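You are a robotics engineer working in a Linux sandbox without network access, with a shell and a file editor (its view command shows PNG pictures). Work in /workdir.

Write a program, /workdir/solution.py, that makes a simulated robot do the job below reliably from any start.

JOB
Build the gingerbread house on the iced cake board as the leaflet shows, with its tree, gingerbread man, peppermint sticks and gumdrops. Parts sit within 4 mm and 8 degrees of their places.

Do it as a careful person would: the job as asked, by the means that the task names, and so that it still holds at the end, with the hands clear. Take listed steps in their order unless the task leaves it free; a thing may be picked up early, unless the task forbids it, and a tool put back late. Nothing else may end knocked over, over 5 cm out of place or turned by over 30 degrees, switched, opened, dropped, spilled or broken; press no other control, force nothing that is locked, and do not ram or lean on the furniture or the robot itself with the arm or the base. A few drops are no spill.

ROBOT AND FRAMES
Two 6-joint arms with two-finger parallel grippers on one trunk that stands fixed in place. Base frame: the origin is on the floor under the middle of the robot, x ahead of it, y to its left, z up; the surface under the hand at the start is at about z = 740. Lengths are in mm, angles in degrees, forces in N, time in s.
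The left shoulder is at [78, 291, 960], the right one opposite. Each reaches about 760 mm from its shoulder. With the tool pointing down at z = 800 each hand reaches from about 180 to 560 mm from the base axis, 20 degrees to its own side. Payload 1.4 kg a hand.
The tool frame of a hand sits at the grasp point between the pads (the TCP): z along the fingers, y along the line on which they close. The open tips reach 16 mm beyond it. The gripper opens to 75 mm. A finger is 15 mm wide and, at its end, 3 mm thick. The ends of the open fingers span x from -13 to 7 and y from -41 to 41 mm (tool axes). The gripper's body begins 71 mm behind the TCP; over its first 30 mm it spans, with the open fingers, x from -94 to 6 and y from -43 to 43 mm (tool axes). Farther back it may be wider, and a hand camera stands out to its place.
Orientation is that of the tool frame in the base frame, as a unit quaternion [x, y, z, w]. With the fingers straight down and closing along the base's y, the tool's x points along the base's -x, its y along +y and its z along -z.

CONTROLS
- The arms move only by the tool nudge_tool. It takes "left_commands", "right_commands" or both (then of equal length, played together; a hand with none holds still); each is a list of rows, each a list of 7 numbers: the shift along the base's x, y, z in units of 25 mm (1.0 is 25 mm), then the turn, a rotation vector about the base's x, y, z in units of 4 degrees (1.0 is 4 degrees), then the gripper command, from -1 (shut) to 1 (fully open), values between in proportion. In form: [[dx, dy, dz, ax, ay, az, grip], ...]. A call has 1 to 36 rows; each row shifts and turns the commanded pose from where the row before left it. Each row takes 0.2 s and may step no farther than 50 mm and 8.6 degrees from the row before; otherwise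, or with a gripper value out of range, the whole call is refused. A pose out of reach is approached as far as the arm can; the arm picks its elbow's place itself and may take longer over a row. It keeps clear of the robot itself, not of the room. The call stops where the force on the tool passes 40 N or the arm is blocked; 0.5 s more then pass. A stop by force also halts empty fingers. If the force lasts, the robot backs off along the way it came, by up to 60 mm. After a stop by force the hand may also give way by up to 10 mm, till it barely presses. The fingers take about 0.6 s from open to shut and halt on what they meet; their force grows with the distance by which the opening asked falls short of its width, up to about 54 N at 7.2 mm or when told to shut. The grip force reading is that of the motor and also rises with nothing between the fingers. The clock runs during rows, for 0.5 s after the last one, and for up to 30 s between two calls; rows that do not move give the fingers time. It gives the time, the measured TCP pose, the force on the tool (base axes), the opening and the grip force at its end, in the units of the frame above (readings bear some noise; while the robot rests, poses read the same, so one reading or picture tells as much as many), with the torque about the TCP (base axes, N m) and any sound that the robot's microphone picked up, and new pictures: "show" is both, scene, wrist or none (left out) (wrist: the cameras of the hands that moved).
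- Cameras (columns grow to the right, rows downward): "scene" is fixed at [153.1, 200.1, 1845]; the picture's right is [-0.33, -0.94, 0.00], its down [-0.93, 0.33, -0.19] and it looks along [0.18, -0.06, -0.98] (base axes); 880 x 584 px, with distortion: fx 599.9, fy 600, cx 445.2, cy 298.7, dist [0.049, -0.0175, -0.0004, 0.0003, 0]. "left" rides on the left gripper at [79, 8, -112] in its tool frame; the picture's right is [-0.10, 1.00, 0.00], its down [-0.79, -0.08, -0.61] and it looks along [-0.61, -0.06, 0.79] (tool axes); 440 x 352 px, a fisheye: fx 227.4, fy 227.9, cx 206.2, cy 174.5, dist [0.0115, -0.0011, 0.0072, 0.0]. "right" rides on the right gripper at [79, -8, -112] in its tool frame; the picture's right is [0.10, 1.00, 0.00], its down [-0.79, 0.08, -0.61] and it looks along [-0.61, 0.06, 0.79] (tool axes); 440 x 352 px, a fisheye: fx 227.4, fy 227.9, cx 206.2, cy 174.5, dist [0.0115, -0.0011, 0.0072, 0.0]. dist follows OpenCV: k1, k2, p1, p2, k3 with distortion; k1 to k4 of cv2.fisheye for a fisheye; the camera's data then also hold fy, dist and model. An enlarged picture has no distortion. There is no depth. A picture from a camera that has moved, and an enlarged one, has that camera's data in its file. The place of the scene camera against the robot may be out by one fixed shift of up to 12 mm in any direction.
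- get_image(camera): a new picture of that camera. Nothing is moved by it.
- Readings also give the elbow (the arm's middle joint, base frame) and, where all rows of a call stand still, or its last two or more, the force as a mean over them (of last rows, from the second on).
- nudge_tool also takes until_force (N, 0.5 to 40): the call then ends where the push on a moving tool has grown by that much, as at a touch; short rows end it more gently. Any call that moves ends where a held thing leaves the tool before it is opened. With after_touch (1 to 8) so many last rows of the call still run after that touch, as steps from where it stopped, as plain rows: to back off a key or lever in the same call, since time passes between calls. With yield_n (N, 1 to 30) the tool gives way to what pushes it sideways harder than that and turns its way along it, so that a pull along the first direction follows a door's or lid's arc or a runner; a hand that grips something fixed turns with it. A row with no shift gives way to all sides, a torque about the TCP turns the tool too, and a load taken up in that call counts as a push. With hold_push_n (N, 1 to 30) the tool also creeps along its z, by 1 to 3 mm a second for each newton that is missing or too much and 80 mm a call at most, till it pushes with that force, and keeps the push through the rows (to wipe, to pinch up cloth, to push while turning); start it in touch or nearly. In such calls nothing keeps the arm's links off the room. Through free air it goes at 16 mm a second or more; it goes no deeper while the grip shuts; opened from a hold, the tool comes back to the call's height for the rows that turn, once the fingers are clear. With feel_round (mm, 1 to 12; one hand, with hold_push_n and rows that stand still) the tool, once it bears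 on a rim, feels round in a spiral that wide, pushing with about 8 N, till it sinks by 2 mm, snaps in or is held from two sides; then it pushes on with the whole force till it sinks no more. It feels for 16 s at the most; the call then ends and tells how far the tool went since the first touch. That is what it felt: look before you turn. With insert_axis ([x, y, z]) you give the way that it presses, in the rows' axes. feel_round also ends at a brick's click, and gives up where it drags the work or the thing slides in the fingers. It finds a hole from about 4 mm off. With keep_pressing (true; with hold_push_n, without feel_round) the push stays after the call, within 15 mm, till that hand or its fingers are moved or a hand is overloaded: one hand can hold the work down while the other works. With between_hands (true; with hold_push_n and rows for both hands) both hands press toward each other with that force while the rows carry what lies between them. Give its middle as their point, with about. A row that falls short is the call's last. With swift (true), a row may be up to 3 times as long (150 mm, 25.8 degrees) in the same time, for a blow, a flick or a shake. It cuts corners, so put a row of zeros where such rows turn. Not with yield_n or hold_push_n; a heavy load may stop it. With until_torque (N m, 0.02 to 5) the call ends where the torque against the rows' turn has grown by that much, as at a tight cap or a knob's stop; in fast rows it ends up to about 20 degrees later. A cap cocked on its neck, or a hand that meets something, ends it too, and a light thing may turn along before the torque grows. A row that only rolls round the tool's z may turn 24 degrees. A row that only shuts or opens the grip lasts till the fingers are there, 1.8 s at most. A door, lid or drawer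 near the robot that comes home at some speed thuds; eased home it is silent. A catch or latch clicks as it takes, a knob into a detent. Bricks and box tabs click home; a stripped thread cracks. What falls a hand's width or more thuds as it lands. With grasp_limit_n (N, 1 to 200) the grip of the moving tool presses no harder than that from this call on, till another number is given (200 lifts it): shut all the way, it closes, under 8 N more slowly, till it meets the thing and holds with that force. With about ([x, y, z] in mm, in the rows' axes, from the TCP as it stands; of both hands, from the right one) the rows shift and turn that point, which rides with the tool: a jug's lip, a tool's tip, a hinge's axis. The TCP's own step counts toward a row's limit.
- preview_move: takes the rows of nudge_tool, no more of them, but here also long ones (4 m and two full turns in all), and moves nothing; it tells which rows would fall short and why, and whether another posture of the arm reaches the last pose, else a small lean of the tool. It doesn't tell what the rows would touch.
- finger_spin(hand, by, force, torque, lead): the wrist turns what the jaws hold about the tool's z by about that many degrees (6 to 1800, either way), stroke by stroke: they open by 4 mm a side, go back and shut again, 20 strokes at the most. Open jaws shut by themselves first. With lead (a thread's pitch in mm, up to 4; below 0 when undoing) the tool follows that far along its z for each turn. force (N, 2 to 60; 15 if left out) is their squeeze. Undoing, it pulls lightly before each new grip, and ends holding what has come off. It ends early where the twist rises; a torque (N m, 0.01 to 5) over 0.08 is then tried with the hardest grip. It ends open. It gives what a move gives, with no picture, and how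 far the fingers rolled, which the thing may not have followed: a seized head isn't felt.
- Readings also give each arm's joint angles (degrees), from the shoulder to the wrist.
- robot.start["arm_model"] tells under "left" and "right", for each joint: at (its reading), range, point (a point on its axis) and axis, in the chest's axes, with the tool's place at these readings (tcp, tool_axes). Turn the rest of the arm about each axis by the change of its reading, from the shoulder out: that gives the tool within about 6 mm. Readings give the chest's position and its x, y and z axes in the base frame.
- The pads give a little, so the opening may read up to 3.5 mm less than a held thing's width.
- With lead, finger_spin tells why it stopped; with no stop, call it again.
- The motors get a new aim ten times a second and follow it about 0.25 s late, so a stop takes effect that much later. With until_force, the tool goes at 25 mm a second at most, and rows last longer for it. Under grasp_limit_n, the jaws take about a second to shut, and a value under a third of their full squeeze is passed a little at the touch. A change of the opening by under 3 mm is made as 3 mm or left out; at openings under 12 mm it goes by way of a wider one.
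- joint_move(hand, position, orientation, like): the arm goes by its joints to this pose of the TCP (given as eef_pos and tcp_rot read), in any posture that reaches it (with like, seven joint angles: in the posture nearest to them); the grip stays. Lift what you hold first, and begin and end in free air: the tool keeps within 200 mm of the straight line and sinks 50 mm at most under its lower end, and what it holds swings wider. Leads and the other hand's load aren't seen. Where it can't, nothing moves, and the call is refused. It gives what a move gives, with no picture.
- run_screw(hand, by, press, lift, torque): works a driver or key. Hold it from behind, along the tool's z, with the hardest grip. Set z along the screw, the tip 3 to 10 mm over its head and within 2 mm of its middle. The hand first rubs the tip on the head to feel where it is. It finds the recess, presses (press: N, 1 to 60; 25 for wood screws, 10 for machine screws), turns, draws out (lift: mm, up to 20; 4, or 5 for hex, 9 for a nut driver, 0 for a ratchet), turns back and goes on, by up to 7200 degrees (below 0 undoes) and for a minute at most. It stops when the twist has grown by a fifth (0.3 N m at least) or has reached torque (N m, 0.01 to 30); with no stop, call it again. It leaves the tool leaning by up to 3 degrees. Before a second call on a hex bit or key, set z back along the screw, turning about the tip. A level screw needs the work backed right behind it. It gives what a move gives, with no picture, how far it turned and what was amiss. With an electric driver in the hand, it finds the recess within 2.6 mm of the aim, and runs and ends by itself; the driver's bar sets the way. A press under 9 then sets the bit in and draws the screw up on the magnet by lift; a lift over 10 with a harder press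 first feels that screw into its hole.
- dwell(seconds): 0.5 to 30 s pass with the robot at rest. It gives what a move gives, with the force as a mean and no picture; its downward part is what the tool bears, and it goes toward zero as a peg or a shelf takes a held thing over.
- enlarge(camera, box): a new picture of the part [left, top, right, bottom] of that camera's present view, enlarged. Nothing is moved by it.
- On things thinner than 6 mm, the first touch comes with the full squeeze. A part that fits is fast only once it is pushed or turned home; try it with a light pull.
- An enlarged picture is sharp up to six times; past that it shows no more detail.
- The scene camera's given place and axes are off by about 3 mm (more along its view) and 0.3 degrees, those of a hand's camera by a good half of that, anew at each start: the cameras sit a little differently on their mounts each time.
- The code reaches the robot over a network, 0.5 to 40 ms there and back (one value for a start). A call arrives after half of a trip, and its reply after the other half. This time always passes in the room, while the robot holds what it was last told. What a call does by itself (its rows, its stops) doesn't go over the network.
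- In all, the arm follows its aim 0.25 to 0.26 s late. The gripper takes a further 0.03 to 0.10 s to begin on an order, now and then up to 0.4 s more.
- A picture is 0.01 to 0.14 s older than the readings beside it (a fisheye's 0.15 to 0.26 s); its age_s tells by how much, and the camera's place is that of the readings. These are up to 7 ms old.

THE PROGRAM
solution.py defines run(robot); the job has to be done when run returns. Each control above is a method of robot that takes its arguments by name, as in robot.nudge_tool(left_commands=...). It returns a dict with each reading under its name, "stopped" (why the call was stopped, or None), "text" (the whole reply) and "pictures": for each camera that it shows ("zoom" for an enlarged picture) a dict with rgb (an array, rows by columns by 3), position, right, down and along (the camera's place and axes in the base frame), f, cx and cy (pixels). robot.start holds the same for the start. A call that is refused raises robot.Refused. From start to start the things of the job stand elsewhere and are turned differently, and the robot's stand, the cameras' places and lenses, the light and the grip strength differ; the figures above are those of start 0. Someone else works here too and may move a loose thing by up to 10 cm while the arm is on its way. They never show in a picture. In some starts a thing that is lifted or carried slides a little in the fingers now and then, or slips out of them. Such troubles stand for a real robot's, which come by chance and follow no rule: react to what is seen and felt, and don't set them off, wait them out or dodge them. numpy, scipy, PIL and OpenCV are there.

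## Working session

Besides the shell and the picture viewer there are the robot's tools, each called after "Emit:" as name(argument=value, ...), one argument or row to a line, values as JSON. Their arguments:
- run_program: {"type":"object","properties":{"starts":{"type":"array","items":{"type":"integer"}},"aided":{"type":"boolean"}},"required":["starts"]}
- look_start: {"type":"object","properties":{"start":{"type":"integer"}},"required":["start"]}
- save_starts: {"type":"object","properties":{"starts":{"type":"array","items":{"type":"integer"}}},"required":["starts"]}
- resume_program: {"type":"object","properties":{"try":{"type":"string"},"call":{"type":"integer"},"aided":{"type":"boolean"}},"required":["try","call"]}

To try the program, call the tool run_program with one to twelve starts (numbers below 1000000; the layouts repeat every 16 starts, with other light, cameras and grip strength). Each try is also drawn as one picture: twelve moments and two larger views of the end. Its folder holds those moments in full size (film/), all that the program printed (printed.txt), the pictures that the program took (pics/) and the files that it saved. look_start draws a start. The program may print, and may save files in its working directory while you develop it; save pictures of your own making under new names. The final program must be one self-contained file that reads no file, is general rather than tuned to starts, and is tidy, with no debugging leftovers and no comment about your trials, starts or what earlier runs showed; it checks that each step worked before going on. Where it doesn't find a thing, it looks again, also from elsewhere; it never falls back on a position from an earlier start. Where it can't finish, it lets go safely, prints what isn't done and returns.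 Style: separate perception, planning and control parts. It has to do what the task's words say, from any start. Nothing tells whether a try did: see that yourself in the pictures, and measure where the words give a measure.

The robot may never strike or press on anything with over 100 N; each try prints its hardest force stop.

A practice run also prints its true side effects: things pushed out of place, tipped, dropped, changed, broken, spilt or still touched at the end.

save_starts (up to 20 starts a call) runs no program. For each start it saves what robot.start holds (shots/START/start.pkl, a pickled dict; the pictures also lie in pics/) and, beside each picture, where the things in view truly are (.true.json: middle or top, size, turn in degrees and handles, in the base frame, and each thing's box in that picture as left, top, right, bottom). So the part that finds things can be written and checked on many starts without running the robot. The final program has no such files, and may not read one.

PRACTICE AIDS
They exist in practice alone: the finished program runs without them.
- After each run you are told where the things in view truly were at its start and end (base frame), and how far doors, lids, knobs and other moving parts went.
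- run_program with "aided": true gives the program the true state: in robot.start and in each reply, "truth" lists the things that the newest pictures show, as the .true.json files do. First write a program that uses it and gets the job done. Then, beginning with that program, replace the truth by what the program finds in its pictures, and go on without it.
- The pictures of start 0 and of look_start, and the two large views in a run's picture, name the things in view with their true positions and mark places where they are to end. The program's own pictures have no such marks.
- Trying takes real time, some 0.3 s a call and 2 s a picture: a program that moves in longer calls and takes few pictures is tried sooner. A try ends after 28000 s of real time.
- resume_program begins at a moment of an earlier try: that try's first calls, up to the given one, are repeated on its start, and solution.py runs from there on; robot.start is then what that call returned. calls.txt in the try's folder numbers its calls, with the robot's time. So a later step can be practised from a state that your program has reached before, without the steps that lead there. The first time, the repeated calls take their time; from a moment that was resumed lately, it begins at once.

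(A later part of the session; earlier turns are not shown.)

```bash
cd /workdir/dev; cat src/l_handle.py
```

```text
from k_moves import *

# ======================================================================================
# Control: taking a part and setting it in its place
# ======================================================================================

# How hard (N) parts are held; the cookies that are taken by their faces bear more.
SQUEEZE, FACE_SQUEEZE = {"roof": 3, "chimney": 5, "stick": 10, "lower tree half": 3, "upper tree half": 3}, 14
LIGHT_SQUEEZE = 3
# How closely (mm) a part is lined up before it goes past a catch, and the shifts tried when it is caught all the same.
LINED_UP, USUALLY_LINED_UP = {"roof": 0.8, "window gable": 1.1, "doorway gable": 1.1, "upper tree half": 1.1}, 1.6
SHIFTS = 0, 0, 1.2, -1.2, 0.6, -0.6, 2.2, -2.2
# How much of its outline has to show for a site, and for a part that has been let go.
LEAST_SITE_SHARE, SHOWS, SHOWS_WELL = 0.4, 0.33, 0.5
# How far a part may be off its place, and the leans at which a cookie that has toppled rests on the icing.
OFF_MM, OFF_DEGREES, TOPPLED = 3.8, 7.0, (34, -34)
PINCHES = np.linspace(0.94, 1.0, 5)
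# Shutting the fingers can shatter the door. So they are set a little too narrow, and slide on to it over its round top.
WEDGE_GAPS, WEDGE_ASKS, WEDGE_HEIGHT = (28.65, 29.55), (29.1, 28.8, 29.4, 28.5, 29.7), 30.0
DOOR_WIDTH, DOOR_SQUEEZE = 30.1, 7


class Lost(Trouble):
    """A thing is not where it was thought to be."""

    def __init__(self, thing):
        super().__init__(f"lost sight of the {thing.name}")
        self.thing = thing


class Fallen(Lost):
    """A part has left the hand, or its place."""


def corners(thing):
    """The corners of a thing's box, in its own frame."""
    points = thing.mesh.triangles.reshape(-1, 3)
    return np.array(list(product(*zip(points.min(axis=0), points.max(axis=0)))))


def spread_in_hand(arm, mm, degrees):
    """How far a held part may have slid, in its own axes: along the pads, and round the line between them."""
    closing = np.abs(arm.held.local[1, :3])
    return np.r_[np.hypot(mm * (1 - closing ** 2), 0.5), np.hypot(degrees * closing, 1.0)]


def hover_height(scene, arm, T, direction, least):
    """The least height over a tool pose at which the arm has room to settle."""
    space, load = Space(scene, arm, other_postures=[]), load_of(arm)
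    heights, rooms = least + np.arange(0, 45, 4.0), []
    for posture in arm.linkage.posture(raised(T, heights, direction)):
        reached = within_limits(arm, posture, 0.4)
        way = np.linspace(posture, arm.run_up(posture, -direction), 4) if reached else None
        rooms.append(space.clearance(way, max(arm.gap, arm.opening), load).min() if reached else -FAR)
    return heights[np.argmax(np.minimum(rooms, 3.0))]


def standoff(scene, arm, T, direction, heights, room=10.0):
    """A posture at the first of these heights over a tool pose that has room; else drawn back from it."""
    drawn_back = arm.linkage.nearest(T, arm.posture) - np.radians([[0, a + 0.09 * heights[0], 0, 0, 0, 0] for a in (2, 5, 9)])
    postures = arm.linkage.posture(raised(T, [*heights, heights[0] + 20], direction))
    postures = np.vstack([postures[within_limits(arm, postures, 0.4)], drawn_back])
    rooms = Space(scene, arm, other_postures=[]).clearance(postures, max(arm.gap, arm.opening), load_of(arm))
    return postures[np.argmax(np.minimum(rooms, room))]


def look_at_loose(scene, arm, part, mm, degrees, least):
    """Corrects where the hand is against a part that it is to take; at least this share of the outline has to show."""
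    root = part.chain()[-1]
    around = apply(part.world, corners(part))
    view = arm.close_up(np.vstack([around + (30, 30, 0), around - (30, 30, 0)]))
    family, before, started = scene.family(root), root.local, arm.tool.local
    if mm > 8 and root.name == "chimney":
        scene.seek(root, [scene.snapshot(arm, view)], before[:2, 3] + [(-25,), (25,)], count=3)
    free = {arm.tool: HAND_SPREAD * (1.6 if mm > 8 else 1), root: standing(mm, degrees)}
    fit = best_fit([view], family, scene.near(part.position), free, 0.65 * (mm > 3))
    log("  look", part.name, fit.support(family), fit.support([part]), "hand", pose_twist(inverse(started) @ arm.tool.local)[:3], "thing", pose_twist(inverse(before) @ root.local)[:2], round(yaw_of(inverse(before) @ root.local), 1))
    show(fit, [view])  # DEV
    if fit.support(family)[1] < least:
        root.local, arm.tool.local = before, started
        raise Lost(root)
    arm.adopt_tool_pose()


def narrow_for_door(arm):
    """The opening comes in steps of a millimetre. The last order is too small a change to move the fingers; it keeps the
    gripper from closing on its own when the door parts them."""
    for opening in 3 * WEDGE_ASKS:
        arm.grip(opening - 5, 1, grasp_limit_n=200)
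        arm.grip(opening, 1)
        arm.grip(DOOR_WIDTH, grasp_limit_n=DOOR_SQUEEZE)
        log("  narrowed", opening, arm.gap)
        if WEDGE_GAPS[0] < arm.gap < WEDGE_GAPS[1]:
            return
    raise Trouble("the fingers cannot be set for the door")


def hover_over(scene, transfer, least):
    """Brings the open hand to rest just over its grip on a part, looking on the way; gives the height."""
    arm, part = transfer.arm, transfer.part
    arm.opening = transfer.grasp.width + transfer.margin
    for heights, mm, degrees in (((100, 85, 70), 12, 8), ((45, 35), 5, 3)):
        travel(scene, arm, standoff(scene, arm, transfer.pick_pose(), part.upright, heights), -part.upright)
        look_at_loose(scene, arm, part, mm, degrees, least)
        if not within_limits(arm, arm.linkage.posture(transfer.pick_pose()), 0.2):
            raise Trouble(f"the {part.name} is out of this grip's reach")
    if part.name == "door":
        narrow_for_door(arm)
    height = hover_height(scene, arm, transfer.pick_pose(), part.upright, WEDGE_HEIGHT if part.name == "door" else 10)
    for tries in range(5):
        arm.close_in(transfer.pick_pose(height), -part.upright)
        look_at_loose(scene, arm, part, 2, 1.5, least)
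        miss = pose_twist(inverse(transfer.pick_pose(height)) @ arm.tool.world)
        log("  hover", height, miss[:3], np.degrees(miss[3:]))
        if abs(miss[1]) < 2 + 0.4 * tries and np.linalg.norm(miss[:3]) < 4 + tries and np.linalg.norm(miss[3:]) < 0.04 + 0.01 * tries:
            return height
    raise Trouble(f"the hand does not come to rest over the {part.name}")


def shut(arm, part, width):
    """Shuts the fingers on a part; they try again where they have overshot on a roof, which they would pinch."""
    limit = FACE_SQUEEZE if width == COOKIE else SQUEEZE.get(part.name, LIGHT_SQUEEZE)
    for tries in range(3):
        if tries:
            arm.grip(width + 6, 1)
        arm.grip(0, grasp_limit_n=limit)
        log("  gripped", arm.gap, arm.squeeze)
        if part.name != "roof" or arm.squeeze < 2 * limit:
            return


def take_hold(scene, transfer, least):
    """Grips a part where it stands; a look in which less than this share of the outline shows means that it has been moved."""
    arm, part, grasp = transfer.arm, transfer.part, transfer.grasp
    height = hover_over(scene, transfer, least)
    arm.creep(transfer.pick_pose(height), transfer.pick_pose(), stall=STALL * (1 + (part.name == "door")))
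    look_at_loose(scene, arm, part, 1, 1, 0.6 * least)
    miss = pose_twist(inverse(transfer.pick_pose()) @ arm.tool.world)[:3]
    log("  down", miss, arm.gap, arm.squeeze)
    if np.linalg.norm(miss) > 5:
        raise Lost(part.chain()[-1])
    if part.name != "door":
        shut(arm, part, grasp.width)
    if abs(arm.gap - grasp.width + 1) > 3.5 or arm.squeeze < 0.5:
        raise Lost(part.chain()[-1])


def pick(scene, transfer, least):
    """Takes a part and lifts it clear, noting how it could be put back."""
    arm, part, grasp = transfer.arm, transfer.part, transfer.grasp
    take_hold(scene, transfer, least)
    back = parking(scene, part, part.parent, part.local @ turn(X, transfer.lean))
    slide = (inverse(transfer.pick_pose()) @ arm.tool.world)[:3, 3] * (1, 0, 1)
    part.parent, part.local, arm.held = arm.tool, shift(*-slide) @ inverse(grasp.local), part
    transfer.back = Transfer(part, back, arm, grasp, 0, back.places[0])
    if part.name == "roof":
        pinch(part, PINCHES.mean())
    draw_out(arm, part.upright, 14, LIFT_OUT, part.local[:3, 3])
    log("  lifted", arm.gap, arm.squeeze)
    view = arm.close_up(apply(part.world, corners(part)))
    fit = best_fit([view], [part], scene.near(part.position), {part: spread_in_hand(arm, 2, 3)})
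    log("  in hand", fit.support([part]), degrees_of(inverse(fit.start[0]) @ part.local))
    show(fit, [view])  # DEV


def holds(arm, transfer):
    return arm.held is transfer.part and arm.gap > transfer.grasp.width - 4.5 and arm.squeeze > 0.3


def let_go(scene, arm, site):
    """Notes that the part in a hand now stands on a site."""
    part, arm.held = arm.held, None
    part.attach(None if site is scene.ground else site)
    part.mesh = SHAPES[part.name]


def draw_out(arm, direction, carefully, in_all, point=(0, 0, 0)):
    """Moves the hand straight out of a tight place: first by creeping, and then freely."""
    start = arm.tool.world
    arm.creep(start, shift(*(carefully * direction)) @ start, point)
    arm.follow((arm.line(shift(*(in_all * direction)) @ start), 2 * FINE_PACE))


def pinch(part, share):
    """A roof gives in the grip: it gets narrower along the line between the fingers."""
    closing = part.local[1, :3]
    part.squash = pose(np.eye(3) - (1 - share) * np.outer(closing, closing))
    part.mesh = SHAPES[part.name].moved(part.squash)


def measure_pinch(part, views, watched, others, free):
    start, scores = [b.local for b in free], []
    for share in PINCHES:
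        pinch(part, share)
        scores.append(Fit(views, watched, others, free, (16, *NARROW)).closeness(part))
        for body, local in zip(free, start):
            body.local = local
    weights = np.maximum(np.array(scores) - 0.75 * max(scores), 0) + 1e-9
    log("  pinch", np.array(scores) * 100, np.average(PINCHES, weights=weights) * 100)
    pinch(part, np.average(PINCHES, weights=weights))


def look_at_site(scene, site, arms, part, spread, bases=(), pinched=False):
    """Corrects, from one or both hands' cameras, where they, a part and those it is to rest on are against a site."""
    around = apply(part.world, corners(part))
    under = np.c_[around[:, :2], np.full(8, BOARD_TOP)]
    views = [arm.close_up(np.vstack([around, under + (45, 45, 0), under - (45, 45, 0)])) for arm in arms]
    built = [b for b in scene.family(site) if b is not part]
    free = {part: spread, **{arm.tool: HAND_SPREAD for arm in arms}, **{base: (0.5, 0.5, 0.1, 0.3, 0.1, 0.3) for base in bases}}
    if built:
        free[site] = standing(1.0, 0.3) if site is scene.board else standing(3.0, 2.0)
    if pinched:
        measure_pinch(part, views, [part, *built], scene.near(part.position), free)
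    fit = best_fit(views, [part, *built], scene.near(part.position), free, 0.35 if part.name in ROUND else 0.6)
    log("  board", [(fit.support(built, a.camera), fit.support([part], a.camera)) for a in arms], "part", degrees_of(inverse(fit.start[0]) @ part.local), "hands", [gap_between(s, a.tool.local) for s, a in zip(fit.start[1:], arms)])
    show(fit, views)  # DEV
    if built and fit.support(built)[1] < LEAST_SITE_SHARE:
        for body, local in zip(fit.free, fit.start):
            body.local = local
        raise Lost(site)
    for arm in arms:
        arm.adopt_tool_pose()
    return fit


class Setting:
    """Brings a held part over its place, with the other hand watching, and lowers it into its seat."""

    def __init__(self, scene, transfer):
        self.scene, self.transfer, self.arm, self.part = scene, transfer, transfer.arm, transfer.part
        self.eyes, self.entry, self.drop = [self.arm], transfer.step.entry, transfer.step.drop
        self.site = transfer.step.site or scene.board
        self.bases = [b for b in scene.family(scene.board) if b.name in transfer.step.bases and b.name in COOKIES]
        self.trial = np.zeros(2)

    @property
    def place(self):
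        return self.site.world @ self.transfer.place

    def astray(self, base):
        """How far the top of a part that this one fits into is off its own place, in this part's axes."""
        top = 0.8 * corners(base)[-1] * Z
        return (apply(base.local, top) - apply(self.scene.places[base], top)) * (1, 1, 0) @ self.transfer.place[:3, :3]

    def track(self, height):
        """The pose that the part is to have at a height over its seat; on the last stretch it leads its bases back."""
        aside = np.mean([self.astray(base) for base in self.bases] or [np.zeros(3)], axis=0)
        return self.place @ shift(*(np.clip(height / 25, 0, 1) * aside)) @ shift(*self.trial, height)

    def tool_at(self, height):
        return self.track(height) @ inverse(self.part.local)

    @property
    def up(self):
        return unit((self.track(self.entry + 1) - self.track(self.entry))[:3, 3])

    def marks(self):
        """The points of the part that are caught, if it is."""
        return np.zeros((1, 3)) if self.part.name in ROUND else corners(self.part)[::2]

    def heights(self):
        return apply(inverse(self.track(0)) @ self.part.world, self.marks())[:, 2]

    def off_track(self):
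        """By how much the worst of the marks is off its way down, along the part's x and y."""
        T = inverse(self.track(self.heights().mean())) @ self.part.world
        return np.abs(apply(T, self.marks()) - self.marks())[:, :2].max(axis=0)

    def look(self, mm, degrees, pinched=False):
        if not holds(self.arm, self.transfer):
            raise Fallen(self.part)
        look_at_site(self.scene, self.site, self.eyes, self.part, spread_in_hand(self.arm, mm, degrees), self.bases, pinched)

    def watching_postures(self, own_postures):
        """Where the other hand sees the part well, and is clear of this arm in each of its postures."""
        points, normals, _ = surface(self.part.mesh, 12.0)
        T, watcher = self.part.world, self.scene.other(self.arm)
        return watching_postures(self.scene, watcher, apply(T, points), normals @ T[:3, :3].T, other_postures=own_postures)

    def approach(self):
        scene, arm, watcher = self.scene, self.arm, self.scene.other(self.arm)
        travel(scene, arm, standoff(scene, arm, self.tool_at(0), self.up, self.entry + np.array([30, 22, 14])), -self.up)
        with scene.supposing(self.part, None, self.track(self.entry)):
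            postures = self.watching_postures([arm.posture, arm.linkage.nearest(self.tool_at(0), arm.posture)])
        self.eyes = [arm, watcher] if travel_to_any(scene, watcher, postures) else [arm]
        self.look(4, 4, self.part.name == "roof")

    def note(self, *what):  # DEV
        log(*what, self.heights(), "off", self.off_track(), "place", degrees_of(inverse(self.place) @ self.part.world), "TRUE", true_place(self.part, self.transfer), "astray", [self.astray(b)[:2] for b in self.bases])

    def hover(self):
        """Comes to rest over the seat, closely enough for the rest to be made up on the way down."""
        height = hover_height(self.scene, self.arm, self.tool_at(0), self.up, self.entry + 11)
        for tries in range(6):
            self.arm.close_in(self.tool_at(height), -self.up)
            self.look(1, 1)
            miss = pose_twist(inverse(self.track(self.heights().mean())) @ self.part.world)
            self.note("  hover", height)  # DEV
            askew = miss[3:5] if self.part.name in ROUND else miss[3:]
            if np.linalg.norm(miss[:2]) < 2.2 + 0.3 * tries and np.degrees(np.abs(askew).max()) < 0.8 + 0.3 * tries:
                return
        raise Trouble(f"the {self.part.name} does not come to rest over its place")

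    def descend(self, height, stall=STALL):
        """Lowers the part to a height over its seat, and looks; tells whether the hand got there."""
        now, arrived = self.heights().mean(), True
        if now > height + 1:
            arrived = self.arm.creep(self.tool_at(now), self.tool_at(height), self.part.local[:3, 3], stall)
            self.look(1, 1.5)
            self.note("  moved", height, arrived)  # DEV
        return arrived

    def rise(self, height):
        """Lifts the part straight off what holds it up."""
        start, by = self.arm.tool.world, max(height - self.heights().min(), 4)
        self.arm.creep(start, shift(*(by * self.up)) @ start, self.part.local[:3, 3], 2 * STALL)
        self.look(2, 5)
        self.note("  risen")  # DEV

    def lined_up(self, axis, tries):
        miss, within = self.off_track() - 0.15 * tries, LINED_UP.get(self.part.name, USUALLY_LINED_UP)
        return miss[axis] < within and miss[1 - axis] < 2.2

    def sink(self, catch):
        """Lowers the part, pressing lightly; tells whether all its lower corners have come past the catch."""
        for depth in (catch - 5, catch - 7):
            arrived = self.descend(max(depth, 1.5 - self.drop), SOFT_STALL)
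            heights = self.heights()
            if heights.max() < max(catch - 3.5, self.drop):
                return True
            if np.ptp(heights) > 3.5 or (not arrived and heights.max() < catch + 2):
                break
        return False

    def get_past(self, catch, axis):
        """Lines the part up just over a catch and takes it past; if it is caught, tries a little to either side."""
        jams = 0
        for tries in range(12):
            self.trial[axis] = SHIFTS[jams % len(SHIFTS)]
            if catch == self.entry:
                self.hover()
            else:
                self.descend(catch + 12)
            self.descend(catch + 4.5)
            if self.lined_up(axis, tries):
                if self.sink(catch):
                    return
                log("  JAM", self.trial, self.heights())
                jams += 1
            self.rise(catch + (5 if catch == self.entry else 16))
        raise Trouble(f"the {self.part.name} does not go into its place")

    def push_home(self):
        for stall in (SOFT_STALL, STALL):
            self.descend(1.5 - self.drop, stall)
            if self.heights().max() < self.drop:
                return
        if self.heights().max() > self.drop + 2.5:
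            raise Trouble(f"the {self.part.name} does not go all the way down")

    def release(self):
        """Lets go in two steps, so that a part that rocks is still kept from falling."""
        scene, arm, part = self.scene, self.arm, self.part
        arm.relax()
        for margin in (PLACE_MARGIN - 3.3, PLACE_MARGIN):
            arm.grip(self.transfer.grasp.width + margin, 2)
        let_go(scene, arm, self.site)
        if self.transfer.step.site:
            part.local = self.transfer.place
        draw_out(arm, self.place[:3, 2], 24, 45, (0, 0, 10))

    def look_at_rest(self):
        """Finds the part that has been let go, in its place or leaning on the icing; tells whether it shows."""
        part, place = self.part, self.transfer.place
        guesses = [blend(part.local, place, 0.5)] + [place @ shift(z=2) @ turn(X, lean) for lean in TOPPLED if part.name in COOKIES]
        found = []
        for part.local in guesses:
            with suppress(Lost):
                fit = look_at_site(self.scene, self.site, self.eyes, part, (2, 2, 1, 3, 3, 3))
                found.append((fit.support([part])[1], part.local))
                log("  SET", part.name, degrees_of(inverse(place) @ part.local), fit.support([part]), "TRUE", true_place(part, self.transfer))
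                if found[-1][0] > SHOWS_WELL:
                    break
        share, part.local = max(found, key=lambda result: result[0], default=(0, guesses[0]))
        return share > SHOWS

    def is_home(self):
        """Whether the part is in its place; the more often it has been set, the less an error of sight is let to count."""
        part, middle = self.part, shift(*corners(self.part).mean(axis=0))
        miss = pose_twist(inverse(self.transfer.place @ middle) @ part.local @ middle)
        miss[2], miss[5] = max(miss[2], miss[2] / 3), miss[5] * (part.name not in ROUND)
        lenience = 1 + 0.2 * sum(failed[0] is part for failed in self.scene.failed)
        return np.linalg.norm(miss[:3]) < OFF_MM * lenience and np.degrees(np.linalg.norm(miss[3:])) < OFF_DEGREES * lenience

    def check(self):
        """Looks, from other sides too if need be, whether the part has stayed in its place."""
        scene, part, watcher, sightings = self.scene, self.part, self.scene.other(self.arm), 0
        stands = [watcher.posture]
        for _ in range(4):
            if self.look_at_rest():
                sightings += 1
                if self.is_home():
                    scene.places[part] = self.transfer.place
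                    return
            if sightings == 2:
                break
            elsewhere = [q for q in self.watching_postures([self.arm.posture]) if np.abs(q - stands).max(axis=1).min() > 0.3]
            if travel_to_any(scene, watcher, elsewhere):
                self.eyes, stands = [self.arm, watcher], [*stands, watcher.posture]
        raise Trouble(f"the {part.name} is off its place") if sightings else Fallen(part)

    def carry_out(self):
        self.approach()
        try:
            for catch, axis in self.transfer.step.catches:
                self.get_past(catch, axis)
            self.push_home()
        except Trouble:
            if holds(self.arm, self.transfer):
                draw_out(self.arm, self.up, *np.maximum(self.entry - self.heights().min() + np.array([4, 20]), 5), self.part.local[:3, 3])
            raise
        self.release()
        if not self.transfer.step.site:
            self.check()


class RoofSetting(Setting):
    """The gables seldom stand just right for both slots, so a roof comes down aslant and takes one tab after the other."""

    def __init__(self, scene, transfer):
        super().__init__(scene, transfer)
        self.bases.sort(key=lambda gable: (inverse(transfer.place) @ gable.local)[1, 3])
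        self.jams, self.low = [0, 0], 0
        self.choose_slant()

    def choose_slant(self):
        """The end that goes first is the one that suits the arm; or else that whose gable is farther off its place."""
        costs = []
        for self.low in (0, 1):
            costs.append(strain(self.arm, self.tool_at(0)) - 0.5 * abs(self.astray(self.bases[self.low])[1]))
        self.low = int(np.argmin(costs))

    def marks(self):
        return apply(self.part.squash, ROOF_SLOTS)

    def track(self, height):
        gates = ROOF_SLOTS - self.marks() + [self.astray(gable) + SHIFTS[jams % len(SHIFTS)] * Y for gable, jams in zip(self.bases, self.jams)]
        side = 2 * self.low - 1
        aside = gates.mean(axis=0) * (0.5, 1, 0) + (height - TAB_HEIGHT) / SLANT_DROP * side * (gates[1] - gates[0]) / 2 * Y
        return self.place @ shift(*aside[:2], height) @ turn(X, -side * SLANT)

    def heights(self):
        return apply(inverse(self.place) @ self.part.world, self.marks())[:, 2]

    def get_past(self, catch, axis):
        for tries in range(12):
            self.choose_slant()
            self.hover()
            self.descend(catch + 4.5)
            if self.lined_up(axis, tries):
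                for end, height in ((self.low, TAB_HEIGHT - 1), (1 - self.low, 0)):
                    self.descend(height, SOFT_STALL)
                    if self.heights()[end] > TAB_HEIGHT - 3:
                        log("  JAM", end, self.low, self.heights())
                        self.jams[end] += 1
                        break
                else:
                    return
            self.rise(TAB_HEIGHT + 5)
        raise Trouble("a roof does not go over the gables' tabs")

    def push_home(self):
        start = self.arm.tool.world
        self.arm.creep(start, shift(*(-(self.heights().mean() + 2) * self.place[:3, 2])) @ start, self.part.local[:3, 3], SOFT_STALL)


def set_down(scene, transfer):
    on_gables = transfer.part.name == "roof" and transfer.step.bases
    (RoofSetting if on_gables else Setting)(scene, transfer).carry_out()


def draw_board(scene, transfer):
    """Takes the board by a pair of its beads of icing and draws it over the table."""
    arm, board = transfer.arm, scene.board
    take_hold(scene, transfer, 0.5)
    moved = board.world @ transfer.place @ inverse(board.world)
    arm.follow((arm.line(moved @ arm.tool.world), FINE_PACE), **STEADILY)
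    board.local = board.local @ transfer.place
    arm.relax()
    arm.grip(transfer.grasp.width + transfer.margin)
    draw_out(arm, Z, 14, 60)
    look_at_loose(scene, arm, board, 12, 8, 0.5)
    log("  drawn", board.local[:2, 3], yaw_of(board.local))
```

```bash
cd /workdir/dev; cat src/j_plan.py src/k_moves.py src/m_job.py
```

```text
from i_space import *

# ======================================================================================
# Planning: which hand takes a part, and how
# ======================================================================================

DOWN = turn(Y, 180)
PAD_DEPTH = 7.0
# Where the middle of the pads may lie on a part: (x, z) in its frame, and the same mirrored.
GRIP_SPOTS = {"wall": [(0, 42), (20, 42), (0, 51)], "window gable": [(0, 84), (24, 70)], "doorway gable": [(0, 82), (24, 68)],
              "door": [], "man": [(0, 34), (0, 44)], "lower tree half": [(0, 31), (12, 43), (11, 63)],
              "upper tree half": [(14, 43), (18, 41), (13, 64)], "roof": [(0, 16)], "chimney": [(0, 39)], "stick": [(0, 48)],
              **dict.fromkeys(GUMDROPS, [(0, 13.5)])}
# Grips from edge to edge: their height and span. The thin door breaks if it is taken by its faces.
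EDGE_GRIPS = {"door": (32, 29.8), "lower tree half": (61.5, 35.2), "upper tree half": (61.5, 35.2)}
LIFT_OUT = 32.0
# By how much the fingers are opened beyond a part's width.
PICK_MARGINS, PLACE_MARGIN = (20.0, 10.0), 9.5
LEAST_CLEARANCE = 1.0
# A transfer that costs more than this is at the edge of the arm's range; one that cannot be made counts as so much.
STRAINED, IMPOSSIBLE, RELAY = 5.6, 40.0, 1.0
# The ways in which the board may be drawn into better reach: x, y and turn.
BOARD_SHIFTS = [(*(42 * turn(Z, way)[:2, 0]), yaw) for way in (180, 155, 205, 120, 240) for yaw in (0, 12, -12, 24, -24)]


class Grasp:
    """The tool's pose in a part's frame, with the width between the fingers and how awkward it is."""

    def __init__(self, x, z, yaw, tilt, width, cost=0.0):
        self.local = shift(x, 0, z) @ turn(Z, yaw) @ turn(Y, tilt) @ DOWN @ shift(z=-PAD_DEPTH)
        self.width, self.cost = width, cost + (tilt / 35) ** 2 + (x / 30) ** 2


@lru_cache(maxsize=None)
def grasps(name):
    tilts = range(-60, 61, 5)
    if name == "board":
        return [Grasp(HOUSE[0] + WALL_SPACING / 2, 11.5, yaw, tilt, 21) for yaw, tilt in product((90, 270), tilts)]
    spots = sorted({(side * x, z) for x, z in GRIP_SPOTS[name] for side in (1, -1)})
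    if name in COOKIES:
        widths = {0: COOKIE, 180: COOKIE}
    elif name == "chimney":
        widths = {0: 30, 90: 36, 180: 30, 270: 36}
    else:
        widths = dict.fromkeys(range(0, 360, 15), 10 if name == "stick" else 19.5)
    # A roof that is pinched along the ridge has its slots too close together.
    costs = {yaw: 2 * np.cos(np.radians(yaw)) ** 2 * (name == "roof") for yaw in widths}
    found = [Grasp(x, z, yaw, tilt, widths[yaw], costs[yaw]) for (x, z), yaw, tilt in product(spots, widths, tilts)]
    if name in EDGE_GRIPS:
        found += [Grasp(0, EDGE_GRIPS[name][0], yaw, tilt, EDGE_GRIPS[name][1], 2.5) for yaw, tilt in product((90, 270), tilts)]
    points = surface(SHAPES[name], 4.0)[0]
    return [g for g in found if apply(inverse(g.local), points)[:, 2].min() > -54]


def strain(arm, poses):
    """How hard tool poses are on an arm: small well inside its range, infinite outside."""
    postures = arm.linkage.posture(poses)
    low, high = arm.limits.T
    room = np.minimum(postures - low, high - postures) - LIMIT_MARGIN
    with np.errstate(invalid="ignore", over="ignore"):
        return np.where(np.all(room > 0, axis=-1), 2 * np.exp(-room / np.radians([8, 8, 12, 2, 8, 8])).sum(axis=-1), np.inf)


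def raised(T, heights, direction):
    """One or many poses, moved by each of the heights; the heights run along a new first axis."""
    return np.array([shift(*(h * direction)) @ T for h in heights])


class Transfer:
    """A way to move one part: the arm, the grasp, the part's lean as it is taken, and its place on the step's site."""

    def __init__(self, part, step, arm, grasp, lean, place, cost=0.0):
        self.part, self.step, self.arm, self.grasp, self.lean, self.place, self.cost = part, step, arm, grasp, lean, place, cost
        self.margin, self.last, self.back = PICK_MARGINS[0], self, None

    def pick_pose(self, height=0.0):
        return self.part.world @ shift(z=height) @ turn(X, self.lean) @ self.grasp.local


def reachable_transfers(arms, part, step, site):
    """All transfers that the arms can reach with the step's site at that pose, the easiest first."""
    options = grasps(part.name)
    G, own = np.array([g.local for g in options]), np.array([g.cost for g in options])
    leans = (0, -3, 3, -6, 6, -9, 9, -11, 11) if part.name in COOKIES else (0,)
    found = []
    for arm in arms:
        picks = np.array([strain(arm, raised(part.world @ turn(X, lean) @ G, (0, LIFT_OUT), part.upright)).max(axis=0)
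                          + (lean / 6) ** 2 for lean in leans])
        for place in step.places:
            T = site @ place
            costs = own + picks.min(axis=0) + strain(arm, raised(T @ G, (0, step.entry + 14), T[:3, 2])).max(axis=0)
            found += [Transfer(part, step, arm, options[i], leans[picks[:, i].argmin()], place, costs[i]) for i in np.nonzero(costs < 99)[0]]
    return sorted(found, key=lambda transfer: transfer.cost)


def plan_transfer(scene, part, step):
    """The transfer that is easiest on the arm and leaves the hand most room; None if there is none."""
    spaces = {arm: Space(scene, arm, without=[part], other_postures=[]) for arm in scene.arms}

    def crowding(arm, poses, gap):
        room = spaces[arm].clearance(arm.linkage.posture(poses), gap).min()
        return 4 * np.exp(-(room - LEAST_CLEARANCE) / 3) if room > LEAST_CLEARANCE else np.inf

    picks, best, tried, site = {}, None, 0, (step.site or scene.board).world
    for transfer in reachable_transfers(scene.arms, part, step, site):
        if best and (transfer.cost > best.cost or tried > 150):
            break
        arm, grasp, T = transfer.arm, transfer.grasp, site @ transfer.place
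        if (part, arm, grasp) in scene.failed:
            continue
        if (arm, grasp) not in picks:
            way = raised(transfer.pick_pose(), (3, 18, LIFT_OUT), part.upright)
            picks[arm, grasp] = min((crowding(arm, way, grasp.width + margin) + 1.5 * i, margin) for i, margin in enumerate(PICK_MARGINS))
        cost, transfer.margin = picks[arm, grasp]
        if np.isfinite(cost):
            transfer.cost += cost + crowding(arm, raised(T @ grasp.local, (3, 15, 35), T[:3, 2]), grasp.width + PLACE_MARGIN)
            tried += 1
            if transfer.cost < (best.cost if best else np.inf):
                best = transfer
    return best


def parking(scene, part, site, place):
    """The step of putting a part down in a rack or holder, or on the table."""
    if site in (None, scene.ground):
        return Step(part.name, place, ((5, 0),), drop=7.0, site=scene.ground)
    return Step(part.name, place, ((9, 1) if part.name in COOKIES else (12, 0),), site=site)


def table_places(scene, part):
    """Steps that put a part down at clear spots of the table."""
    room = Space(scene, scene.arms[0], without=[part]).tree
    spots = [(x, y, TABLE_Z) for y, x in product((-140, 140, -220, 220, -300, 300), (260, 340, 420))]
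    clear = [spot for spot in spots if room.query(spot)[0] > 35 + np.abs(part.mesh.triangles[..., :2]).max() * 1.3]
    return [parking(scene, part, None, shift(*spot)) for spot in clear]


def free_places(scene, part):
    """Where a part can be put down, to be taken up again in another way."""
    if part.name in STANDING:
        return table_places(scene, part)[:4]
    racks = dict.fromkeys([part.parent, *scene.named("wide rack")] if part.name in COOKIES else [])
    slots = [(rack, slot) for rack in racks for _, slot in PACKED.get(rack.name, ())]
    return [parking(scene, part, rack, slot) for rack, slot in slots
            if all(b.parent is not rack or gap_between(b.local, slot)[0] > 20 for b in scene.things)]


def ways_back(scene, transfer):
    """Transfers for a held part that does not go into its place: back to where it was, or else on to the table."""
    part, arm, grasp = transfer.part, transfer.arm, transfer.grasp
    ways = [Transfer(part, stop, arm, grasp, 0, place, strain(arm, place @ grasp.local))
            for stop in table_places(scene, part) for place in stop.places]
    return [transfer.back, *sorted((way for way in ways if way.cost < IMPOSSIBLE), key=lambda way: way.cost)[:3]]


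def plan_part(scene, part, step):
    """The best transfer of a part to its place, or else to where it can be taken up again and then brought there."""
    best = plan_transfer(scene, part, step)
    for stop in free_places(scene, part) if not best or best.cost > STRAINED + RELAY else ():
        first = plan_transfer(scene, part, stop)
        if first:
            with scene.supposing(part, stop.site, first.place):
                first.last = plan_transfer(scene, part, step)
            first.cost = max(first.cost, first.last.cost, STRAINED - RELAY) + RELAY if first.last else np.inf
            best = first if first.cost < (best.cost if best else np.inf) else best
    return best


def plan_group(scene, steps, taken=()):
    """Transfers for as many of the steps as can be done, in the best order and with the best choice of parts."""
    plans = [[]]
    for step in steps:
        for part in scene.loose(step.name):
            first = None if part in taken else plan_part(scene, part, step)
            if first:
                with scene.supposing(part, scene.board, first.last.place):
                    plans.append([first, *plan_group(scene, [s for s in steps if s is not step], (*taken, part))])
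    return min(plans, key=lambda plan: (-len(plan), sum(transfer.cost for transfer in plan)))


def rehearse(scene, groups, most=np.inf):
    """How far the transfers of the whole job go beyond what is easy on the arms; it gives up beyond most."""
    excess = 0.0
    with ExitStack() as supposed:
        for steps in groups:
            plan = plan_group(scene, steps)
            excess += sum(max(transfer.cost - STRAINED + 1, 0) ** 2 for transfer in plan) + IMPOSSIBLE * (len(steps) - len(plan))
            if excess > most:
                break
            for transfer in plan:
                supposed.enter_context(scene.supposing(transfer.part, scene.board, transfer.last.place))
    return excess


def plan_board_shift(scene, groups):
    """A transfer that draws the board a little way to where the job is easier; None if it stands well enough."""
    board, best, least = scene.board, None, rehearse(scene, groups) - 2
    others = np.vstack([apply(b.world, surface(b.mesh, 4.0)[0]) for b in scene.things if b is not board])
    log("rehearsed", least + 2)
    for x, y, yaw in BOARD_SHIFTS:
        place = inverse(board.world) @ shift(x, y) @ board.world @ turn(Z, yaw)
        passed = np.vstack([apply(inverse(board.world @ blend(np.eye(4), place, share)), others) for share in (0.3, 0.6, 1)])
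        clear = np.all(np.any(np.abs(passed[:, :2]) > BOARD_HALF - 2, axis=1))
        transfer = plan_transfer(scene, board, Step("board", place)) if least > 0 and clear else None
        if transfer:
            with scene.supposing(board, None, board.world @ place):
                excess = rehearse(scene, groups, least)
            log("  shifted", x, y, yaw, transfer.cost, excess)
            if excess < least:
                best, least = transfer, excess - 0.5
    return best
from j_plan import *

# ======================================================================================
# Control: travelling, looking and surveying the table
# ======================================================================================

SURVEY = np.radians([(-22, -21, 108, 83, 90, 0), (-14, -4, 80, 83, 90, 0), (-5, -25, 100, 83, 90, 0),
                     (16, -4, 80, 83, 90, 0), (22, -21, 108, 83, 90, 0), (45, -25, 100, 83, 90, 0)])
SURVEY_BOXES = (45, 0, 225, 180), (195, 0, 375, 180)
PARKED = TUCKED + np.radians([-25, 0, 0, 0, 0, 0])
ROUTE_MARGINS = 22, 12, 6, 0
SEARCH_HEIGHT, SEARCH_REACH = 880.0, 130.0
FINGERS_BOX = (96, 0, 316, 180)
HAND_SPREAD = np.repeat((2.5, 0.6), 3)
LOOSE = ("wide rack", "narrow rack", "roof", "roof", "chimney", "stick holder", "red gumdrop", "green gumdrop",
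         "yellow gumdrop")


def go_by_route(scene, arm, posture, heading, margins):
    """Brings an arm to rest at a posture, with the first of the margins that leaves a way; tells whether it got there."""
    space, gap = Space(scene, arm), max(arm.gap, arm.opening)
    if space.apart(posture[None], gap)[0] < 12:
        return False
    routes = (space.route(arm.posture, arm.run_up(posture, heading), gap, load_of(arm), margin) for margin in margins)
    stops = next((stops for stops in routes if stops is not None), None)
    if stops is None:
        return False
    arm.set_bias(arm.offsets)
    try:
        arm.settle(posture, heading, stops)
    except FellShort:
        return False
    return True


def travel(scene, arm, posture, heading=-Z):
    """Brings an arm to rest at a posture, round everything; the other arm makes way if it has to."""
    other = scene.other(arm)
    if go_by_route(scene, arm, posture, heading, ROUTE_MARGINS[:2]):
        return
    if not other.held and np.abs(other.posture - PARKED).max() > 0.2:
        go_by_route(scene, other, PARKED, -Z, ROUTE_MARGINS)
    if not go_by_route(scene, arm, posture, heading, ROUTE_MARGINS):
        raise Trouble(f"there is no way for the {arm.hand} arm")


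def travel_to_any(scene, arm, postures):
    """Goes to the first of the postures to which there is an easy way; tells whether there was one."""
    return any(np.abs(posture - arm.posture).max() < 1e-6 or go_by_route(scene, arm, posture, -Z, ROUTE_MARGINS[:1])
               for posture in postures)


def sweep(scene, arm):
    """Enlarged pictures of an arm's side of the table, and whole ones of its middle, each with the posture read."""
    tiles, wide = [], []
    for posture in SURVEY:
        travel(scene, arm, posture)
        tiles += [(arm.read, arm.picture(box)) for box in SURVEY_BOXES]
        if posture[0] > np.radians(10):
            wide.append((arm.read, arm.picture()))
    return tiles, wide


def snapshots_of(scene, arm, shots):
    """The pictures of a sweep, placed by the joint offsets as they are known now."""
    now, snapshots = arm.tool.local, []
    for read, view in shots:
        arm.tool.local = arm.linkage.tool(read + arm.offsets)
        snapshots.append(Snapshot(view, scene.tints.get(arm, 0), [scene.mount, arm.tool, *arm.fingers]))
    arm.tool.local = now
    return snapshots


def sight_board(scene, arm, view):
    """Corrects the tool's pose by a picture of the board, without trusting it much; tells whether that worked."""
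    board, tool = scene.board, arm.tool.local
    fit = Fit([view], [board], arm.parts, {arm.tool: (15, 15, 15, 4, 4, 4)}, (24, 18, 12, 9, 7, 5, 3))
    if fit.support([board])[1] < 0.72:
        known, arm.tool.local = board.local, tool
        scene.seek(board, [scene.snapshot(arm, view)], known[:2, 3] + [(-80, -80), (80, 80)], (15, 4))
        arm.tool.local = known @ inverse(board.local) @ scene.seen_from @ inverse(arm.camera.local)
        board.local = known
        fit = Fit([view], [board], arm.parts, {arm.tool: (15, 15, 15, 4, 4, 4)}, (9, 5, 3))
    log("board", arm.hand, fit.support([board]), gap_between(tool, arm.tool.local))
    return fit.support([board])[1] > 0.72 and fit.support([board])[0] > 100


def calibrate(scene):
    """Each hand looks at the board from many postures; the same pictures tell where its camera sits."""
    calibration, placed = Calibration(scene.arms, scene.board), []
    for arm in scene.arms:
        travel(scene, scene.other(arm), PARKED)
        postures, _ = viewpoints(arm, scene.board.position, (240, 300, 360, 410), range(45, 90, 10), range(-40, 41, 20))
        views = []
        for posture in spread_out(postures[Space(scene, arm).clearance(postures, arm.gap) > 35], 8):
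            if travel_to_any(scene, arm, [posture]):
                view = arm.picture(FINGERS_BOX)
                if sight_board(scene, arm, view):
                    views.append(view)
                    placed.append(view.fixed(scene.board))
                    calibration.add(arm)
                    calibration.solve()
        if len(views) < 4:
            raise Trouble(f"the {arm.hand} camera does not see the board")
        before = arm.camera.local  # DEV
        Fit(views, arm.fingers, arm.parts, {arm.camera: (1.5, 1.5, 1.5, 0.05, 0.05, 0.05)}, (10, 5, 3))
        log("hand-eye", pose_twist(inverse(before) @ arm.camera.local)[:3], "miss", calibration.solve(), np.degrees(arm.offsets))
    calibration.solve()
    scene.place_mount(placed)


def search(scene, thing):
    """Looks for a thing on the table: round where it was thought to be, from several sides, and then everywhere."""
    last, known = thing.local, [b for b in scene.things if thing not in b.chain()]
    spots = [np.array(spot) for spot in product((230, 420, 600), range(-440, 561, 200))]
    spots = [last[:2, 3]] * 3 + sorted(filter(scene.on_table, spots), key=lambda spot: np.linalg.norm(spot - last[:2, 3]))
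    snapshots = []
    for spot in spots:
        area = np.clip(spot + [(-SEARCH_REACH,), (SEARCH_REACH,)], *WORK_AREA)
        cells = np.array([(x, y, TABLE_Z + 10) for x in np.linspace(*area[:, 0], 9) for y in np.linspace(*area[:, 1], 9)])
        unseen = 0.3 ** sum((s.sample(cells[None])[1][0] for s in snapshots), np.zeros(len(cells)))
        thing.local = shift(z=-200) @ last
        for arm in sorted(scene.arms, key=lambda a: (bool(a.held), np.linalg.norm(a.linkage.base[:2] - spot))):
            if travel_to_any(scene, arm, watching_postures(scene, arm, cells, np.outer(unseen, Z), SEARCH_HEIGHT)):
                snapshots.append(scene.snapshot(arm, arm.close_up(cells), known))
                if scene.seek(thing, snapshots, area, (4, 1)) > LEAST_SHARE:
                    return
                break
    thing.local = shift(z=-200) @ last
    raise Trouble(f"the {thing.name} is not to be found")


def survey(scene):
    """Finds the board, calibrates the arms on it, and finds all other things."""
    tiles, sightings = {}, []
    for arm in scene.arms:
        travel(scene, scene.other(arm), PARKED)
        tiles[arm], wide = sweep(scene, arm)
        scene.tints[arm] = table_tint(snapshots_of(scene, arm, tiles[arm]))
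        for snapshot in snapshots_of(scene, arm, wide):
            share = scene.seek(scene.board, [snapshot], np.array([(230, -200), (680, 260)]), (15, 4), 3)
            sightings.append((share, scene.board.local))
    scene.board.local = max(sightings, key=lambda sighting: sighting[0])[1]
    calibrate(scene)
    snapshots = [s for arm in scene.arms for s in snapshots_of(scene, arm, tiles[arm])]
    scene.table = table_outline(snapshots)
    found, doubtful = scene.board, []
    for name in LOOSE:
        for snapshot in snapshots:
            snapshot.cover(scene.family(found))
        found = scene.add(name)
        if scene.seek(found, snapshots) < LEAST_SHARE:
            found.local = shift(z=-200) @ found.local
            doubtful.append(found)
    for thing in doubtful:
        search(scene, thing)
    scene.unseen = []
    scene.note_far_edge()
from l_handle import *

# ======================================================================================
# The job: step by step, with other tries where a step fails
# ======================================================================================


def back_off(scene, arm):
    """Lifts a hand straight up, as far as it readily goes."""
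    postures = np.array(arm.line(shift(z=60) @ arm.tool.world))
    reached = np.cumprod(within_limits(arm, postures, 0.2)) > 0
    if reached.any():
        arm.follow((postures[reached], CAREFUL_PACE))


def free_hand(scene, transfer):
    """After a failed try: a held part is put back or down, and the hand is opened and lifted. Tells whether it lost one."""
    arm = transfer.arm
    for way in ways_back(scene, transfer) if holds(arm, transfer) else ():
        with suppress(Trouble):
            set_down(scene, way)
            return False
        if not holds(arm, transfer):
            break
    slipped = bool(arm.held)
    if slipped:
        let_go(scene, arm, scene.ground)
    arm.relax()
    arm.grip(max(transfer.grasp.width + transfer.margin, arm.gap))
    back_off(scene, arm)
    return slipped


def find_fallen(scene, part, seats=()):
    """A part that slips out just over a seat drops into it; of the others, those that land upright can be found again."""
    for seat in seats:
        site = seat.step.site or scene.board
        if site is not scene.ground and gap_between(part.world, site.world @ seat.place)[0] < seat.step.entry + 5:
            part.parent, part.local = site, seat.place
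            return
    part.parent, part.local = None, shift(*part.position[:2], TABLE_Z - 200 * (part.name not in STANDING))
    if part.name not in STANDING:
        raise Trouble(f"the {part.name} has fallen")
    search(scene, part)


def attempt(scene, transfer, action):
    """Tells whether the action worked; if not, it leaves things ready for another try."""
    try:
        action()
        return True
    except Trouble as trouble:
        log("TROUBLE", type(trouble).__name__, trouble)
        if free_hand(scene, transfer):
            find_fallen(scene, transfer.part, (transfer.back, transfer))
        elif isinstance(trouble, Fallen):
            find_fallen(scene, transfer.part)
        elif isinstance(trouble, Lost):
            search(scene, trouble.thing)
        else:
            scene.failed.add((transfer.part, transfer.arm, transfer.grasp))
        return False


def bring_board_near(scene, groups):
    for _ in range(3):
        if scene.places: return  # DEV
        transfer = plan_board_shift(scene, groups)
        if not transfer or attempt(scene, transfer, lambda: draw_board(scene, transfer)):
            return


def build(scene, steps):
    """Does one of the steps, and gives it."""
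    for least in (0.5, 0.5, 0.5, 0.45, 0.4, 0.35, 0.3):
        plan = plan_group(scene, steps)
        if not plan:
            raise Trouble(f"the {steps[0].name} is out of reach")
        transfer = plan[0]
        log("PLAN", transfer.part.name, transfer.arm.hand, round(transfer.cost, 1), transfer.lean, transfer.margin, transfer.grasp.local[:3, 2:].T, "RELAY" * (transfer.last is not transfer))
        if attempt(scene, transfer, lambda: (pick(scene, transfer, least), set_down(scene, transfer))) and transfer.step in steps:
            return transfer.step
    raise Trouble(f"the {steps[0].name} does not stay in its place")


def build_all(scene, groups):
    """Takes the steps that are done out of their groups; a step is left out if one that it builds on is."""
    missing = set()
    for steps in groups:
        try:
            while steps and missing.isdisjoint(steps[0].bases):
                steps.remove(build(scene, steps))
        except Trouble as trouble:
            log("GIVEN UP", trouble)
            print("Giving up a step:", trouble)
        missing.update(step.name for step in steps)


def run(robot):
    scene, groups = Scene([Arm(robot, hand) for hand in ("left", "right")]), leaflet()
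    try:
        survey(scene)
        groups = leaflet()  # DEV
        bring_board_near(scene, groups)
        build_all(scene, groups)
    except Trouble as trouble:
        log("STOPPED", trouble)
        print("Stopping:", trouble)
    for arm in scene.arms:
        with suppress(Trouble):
            travel(scene, arm, PARKED)
    undone = [step.name for steps in groups for step in steps]
    log("DONE", undone, true_all(scene))
    print("Not done: " + ", ".join(undone) if undone else "The house is built.")
```

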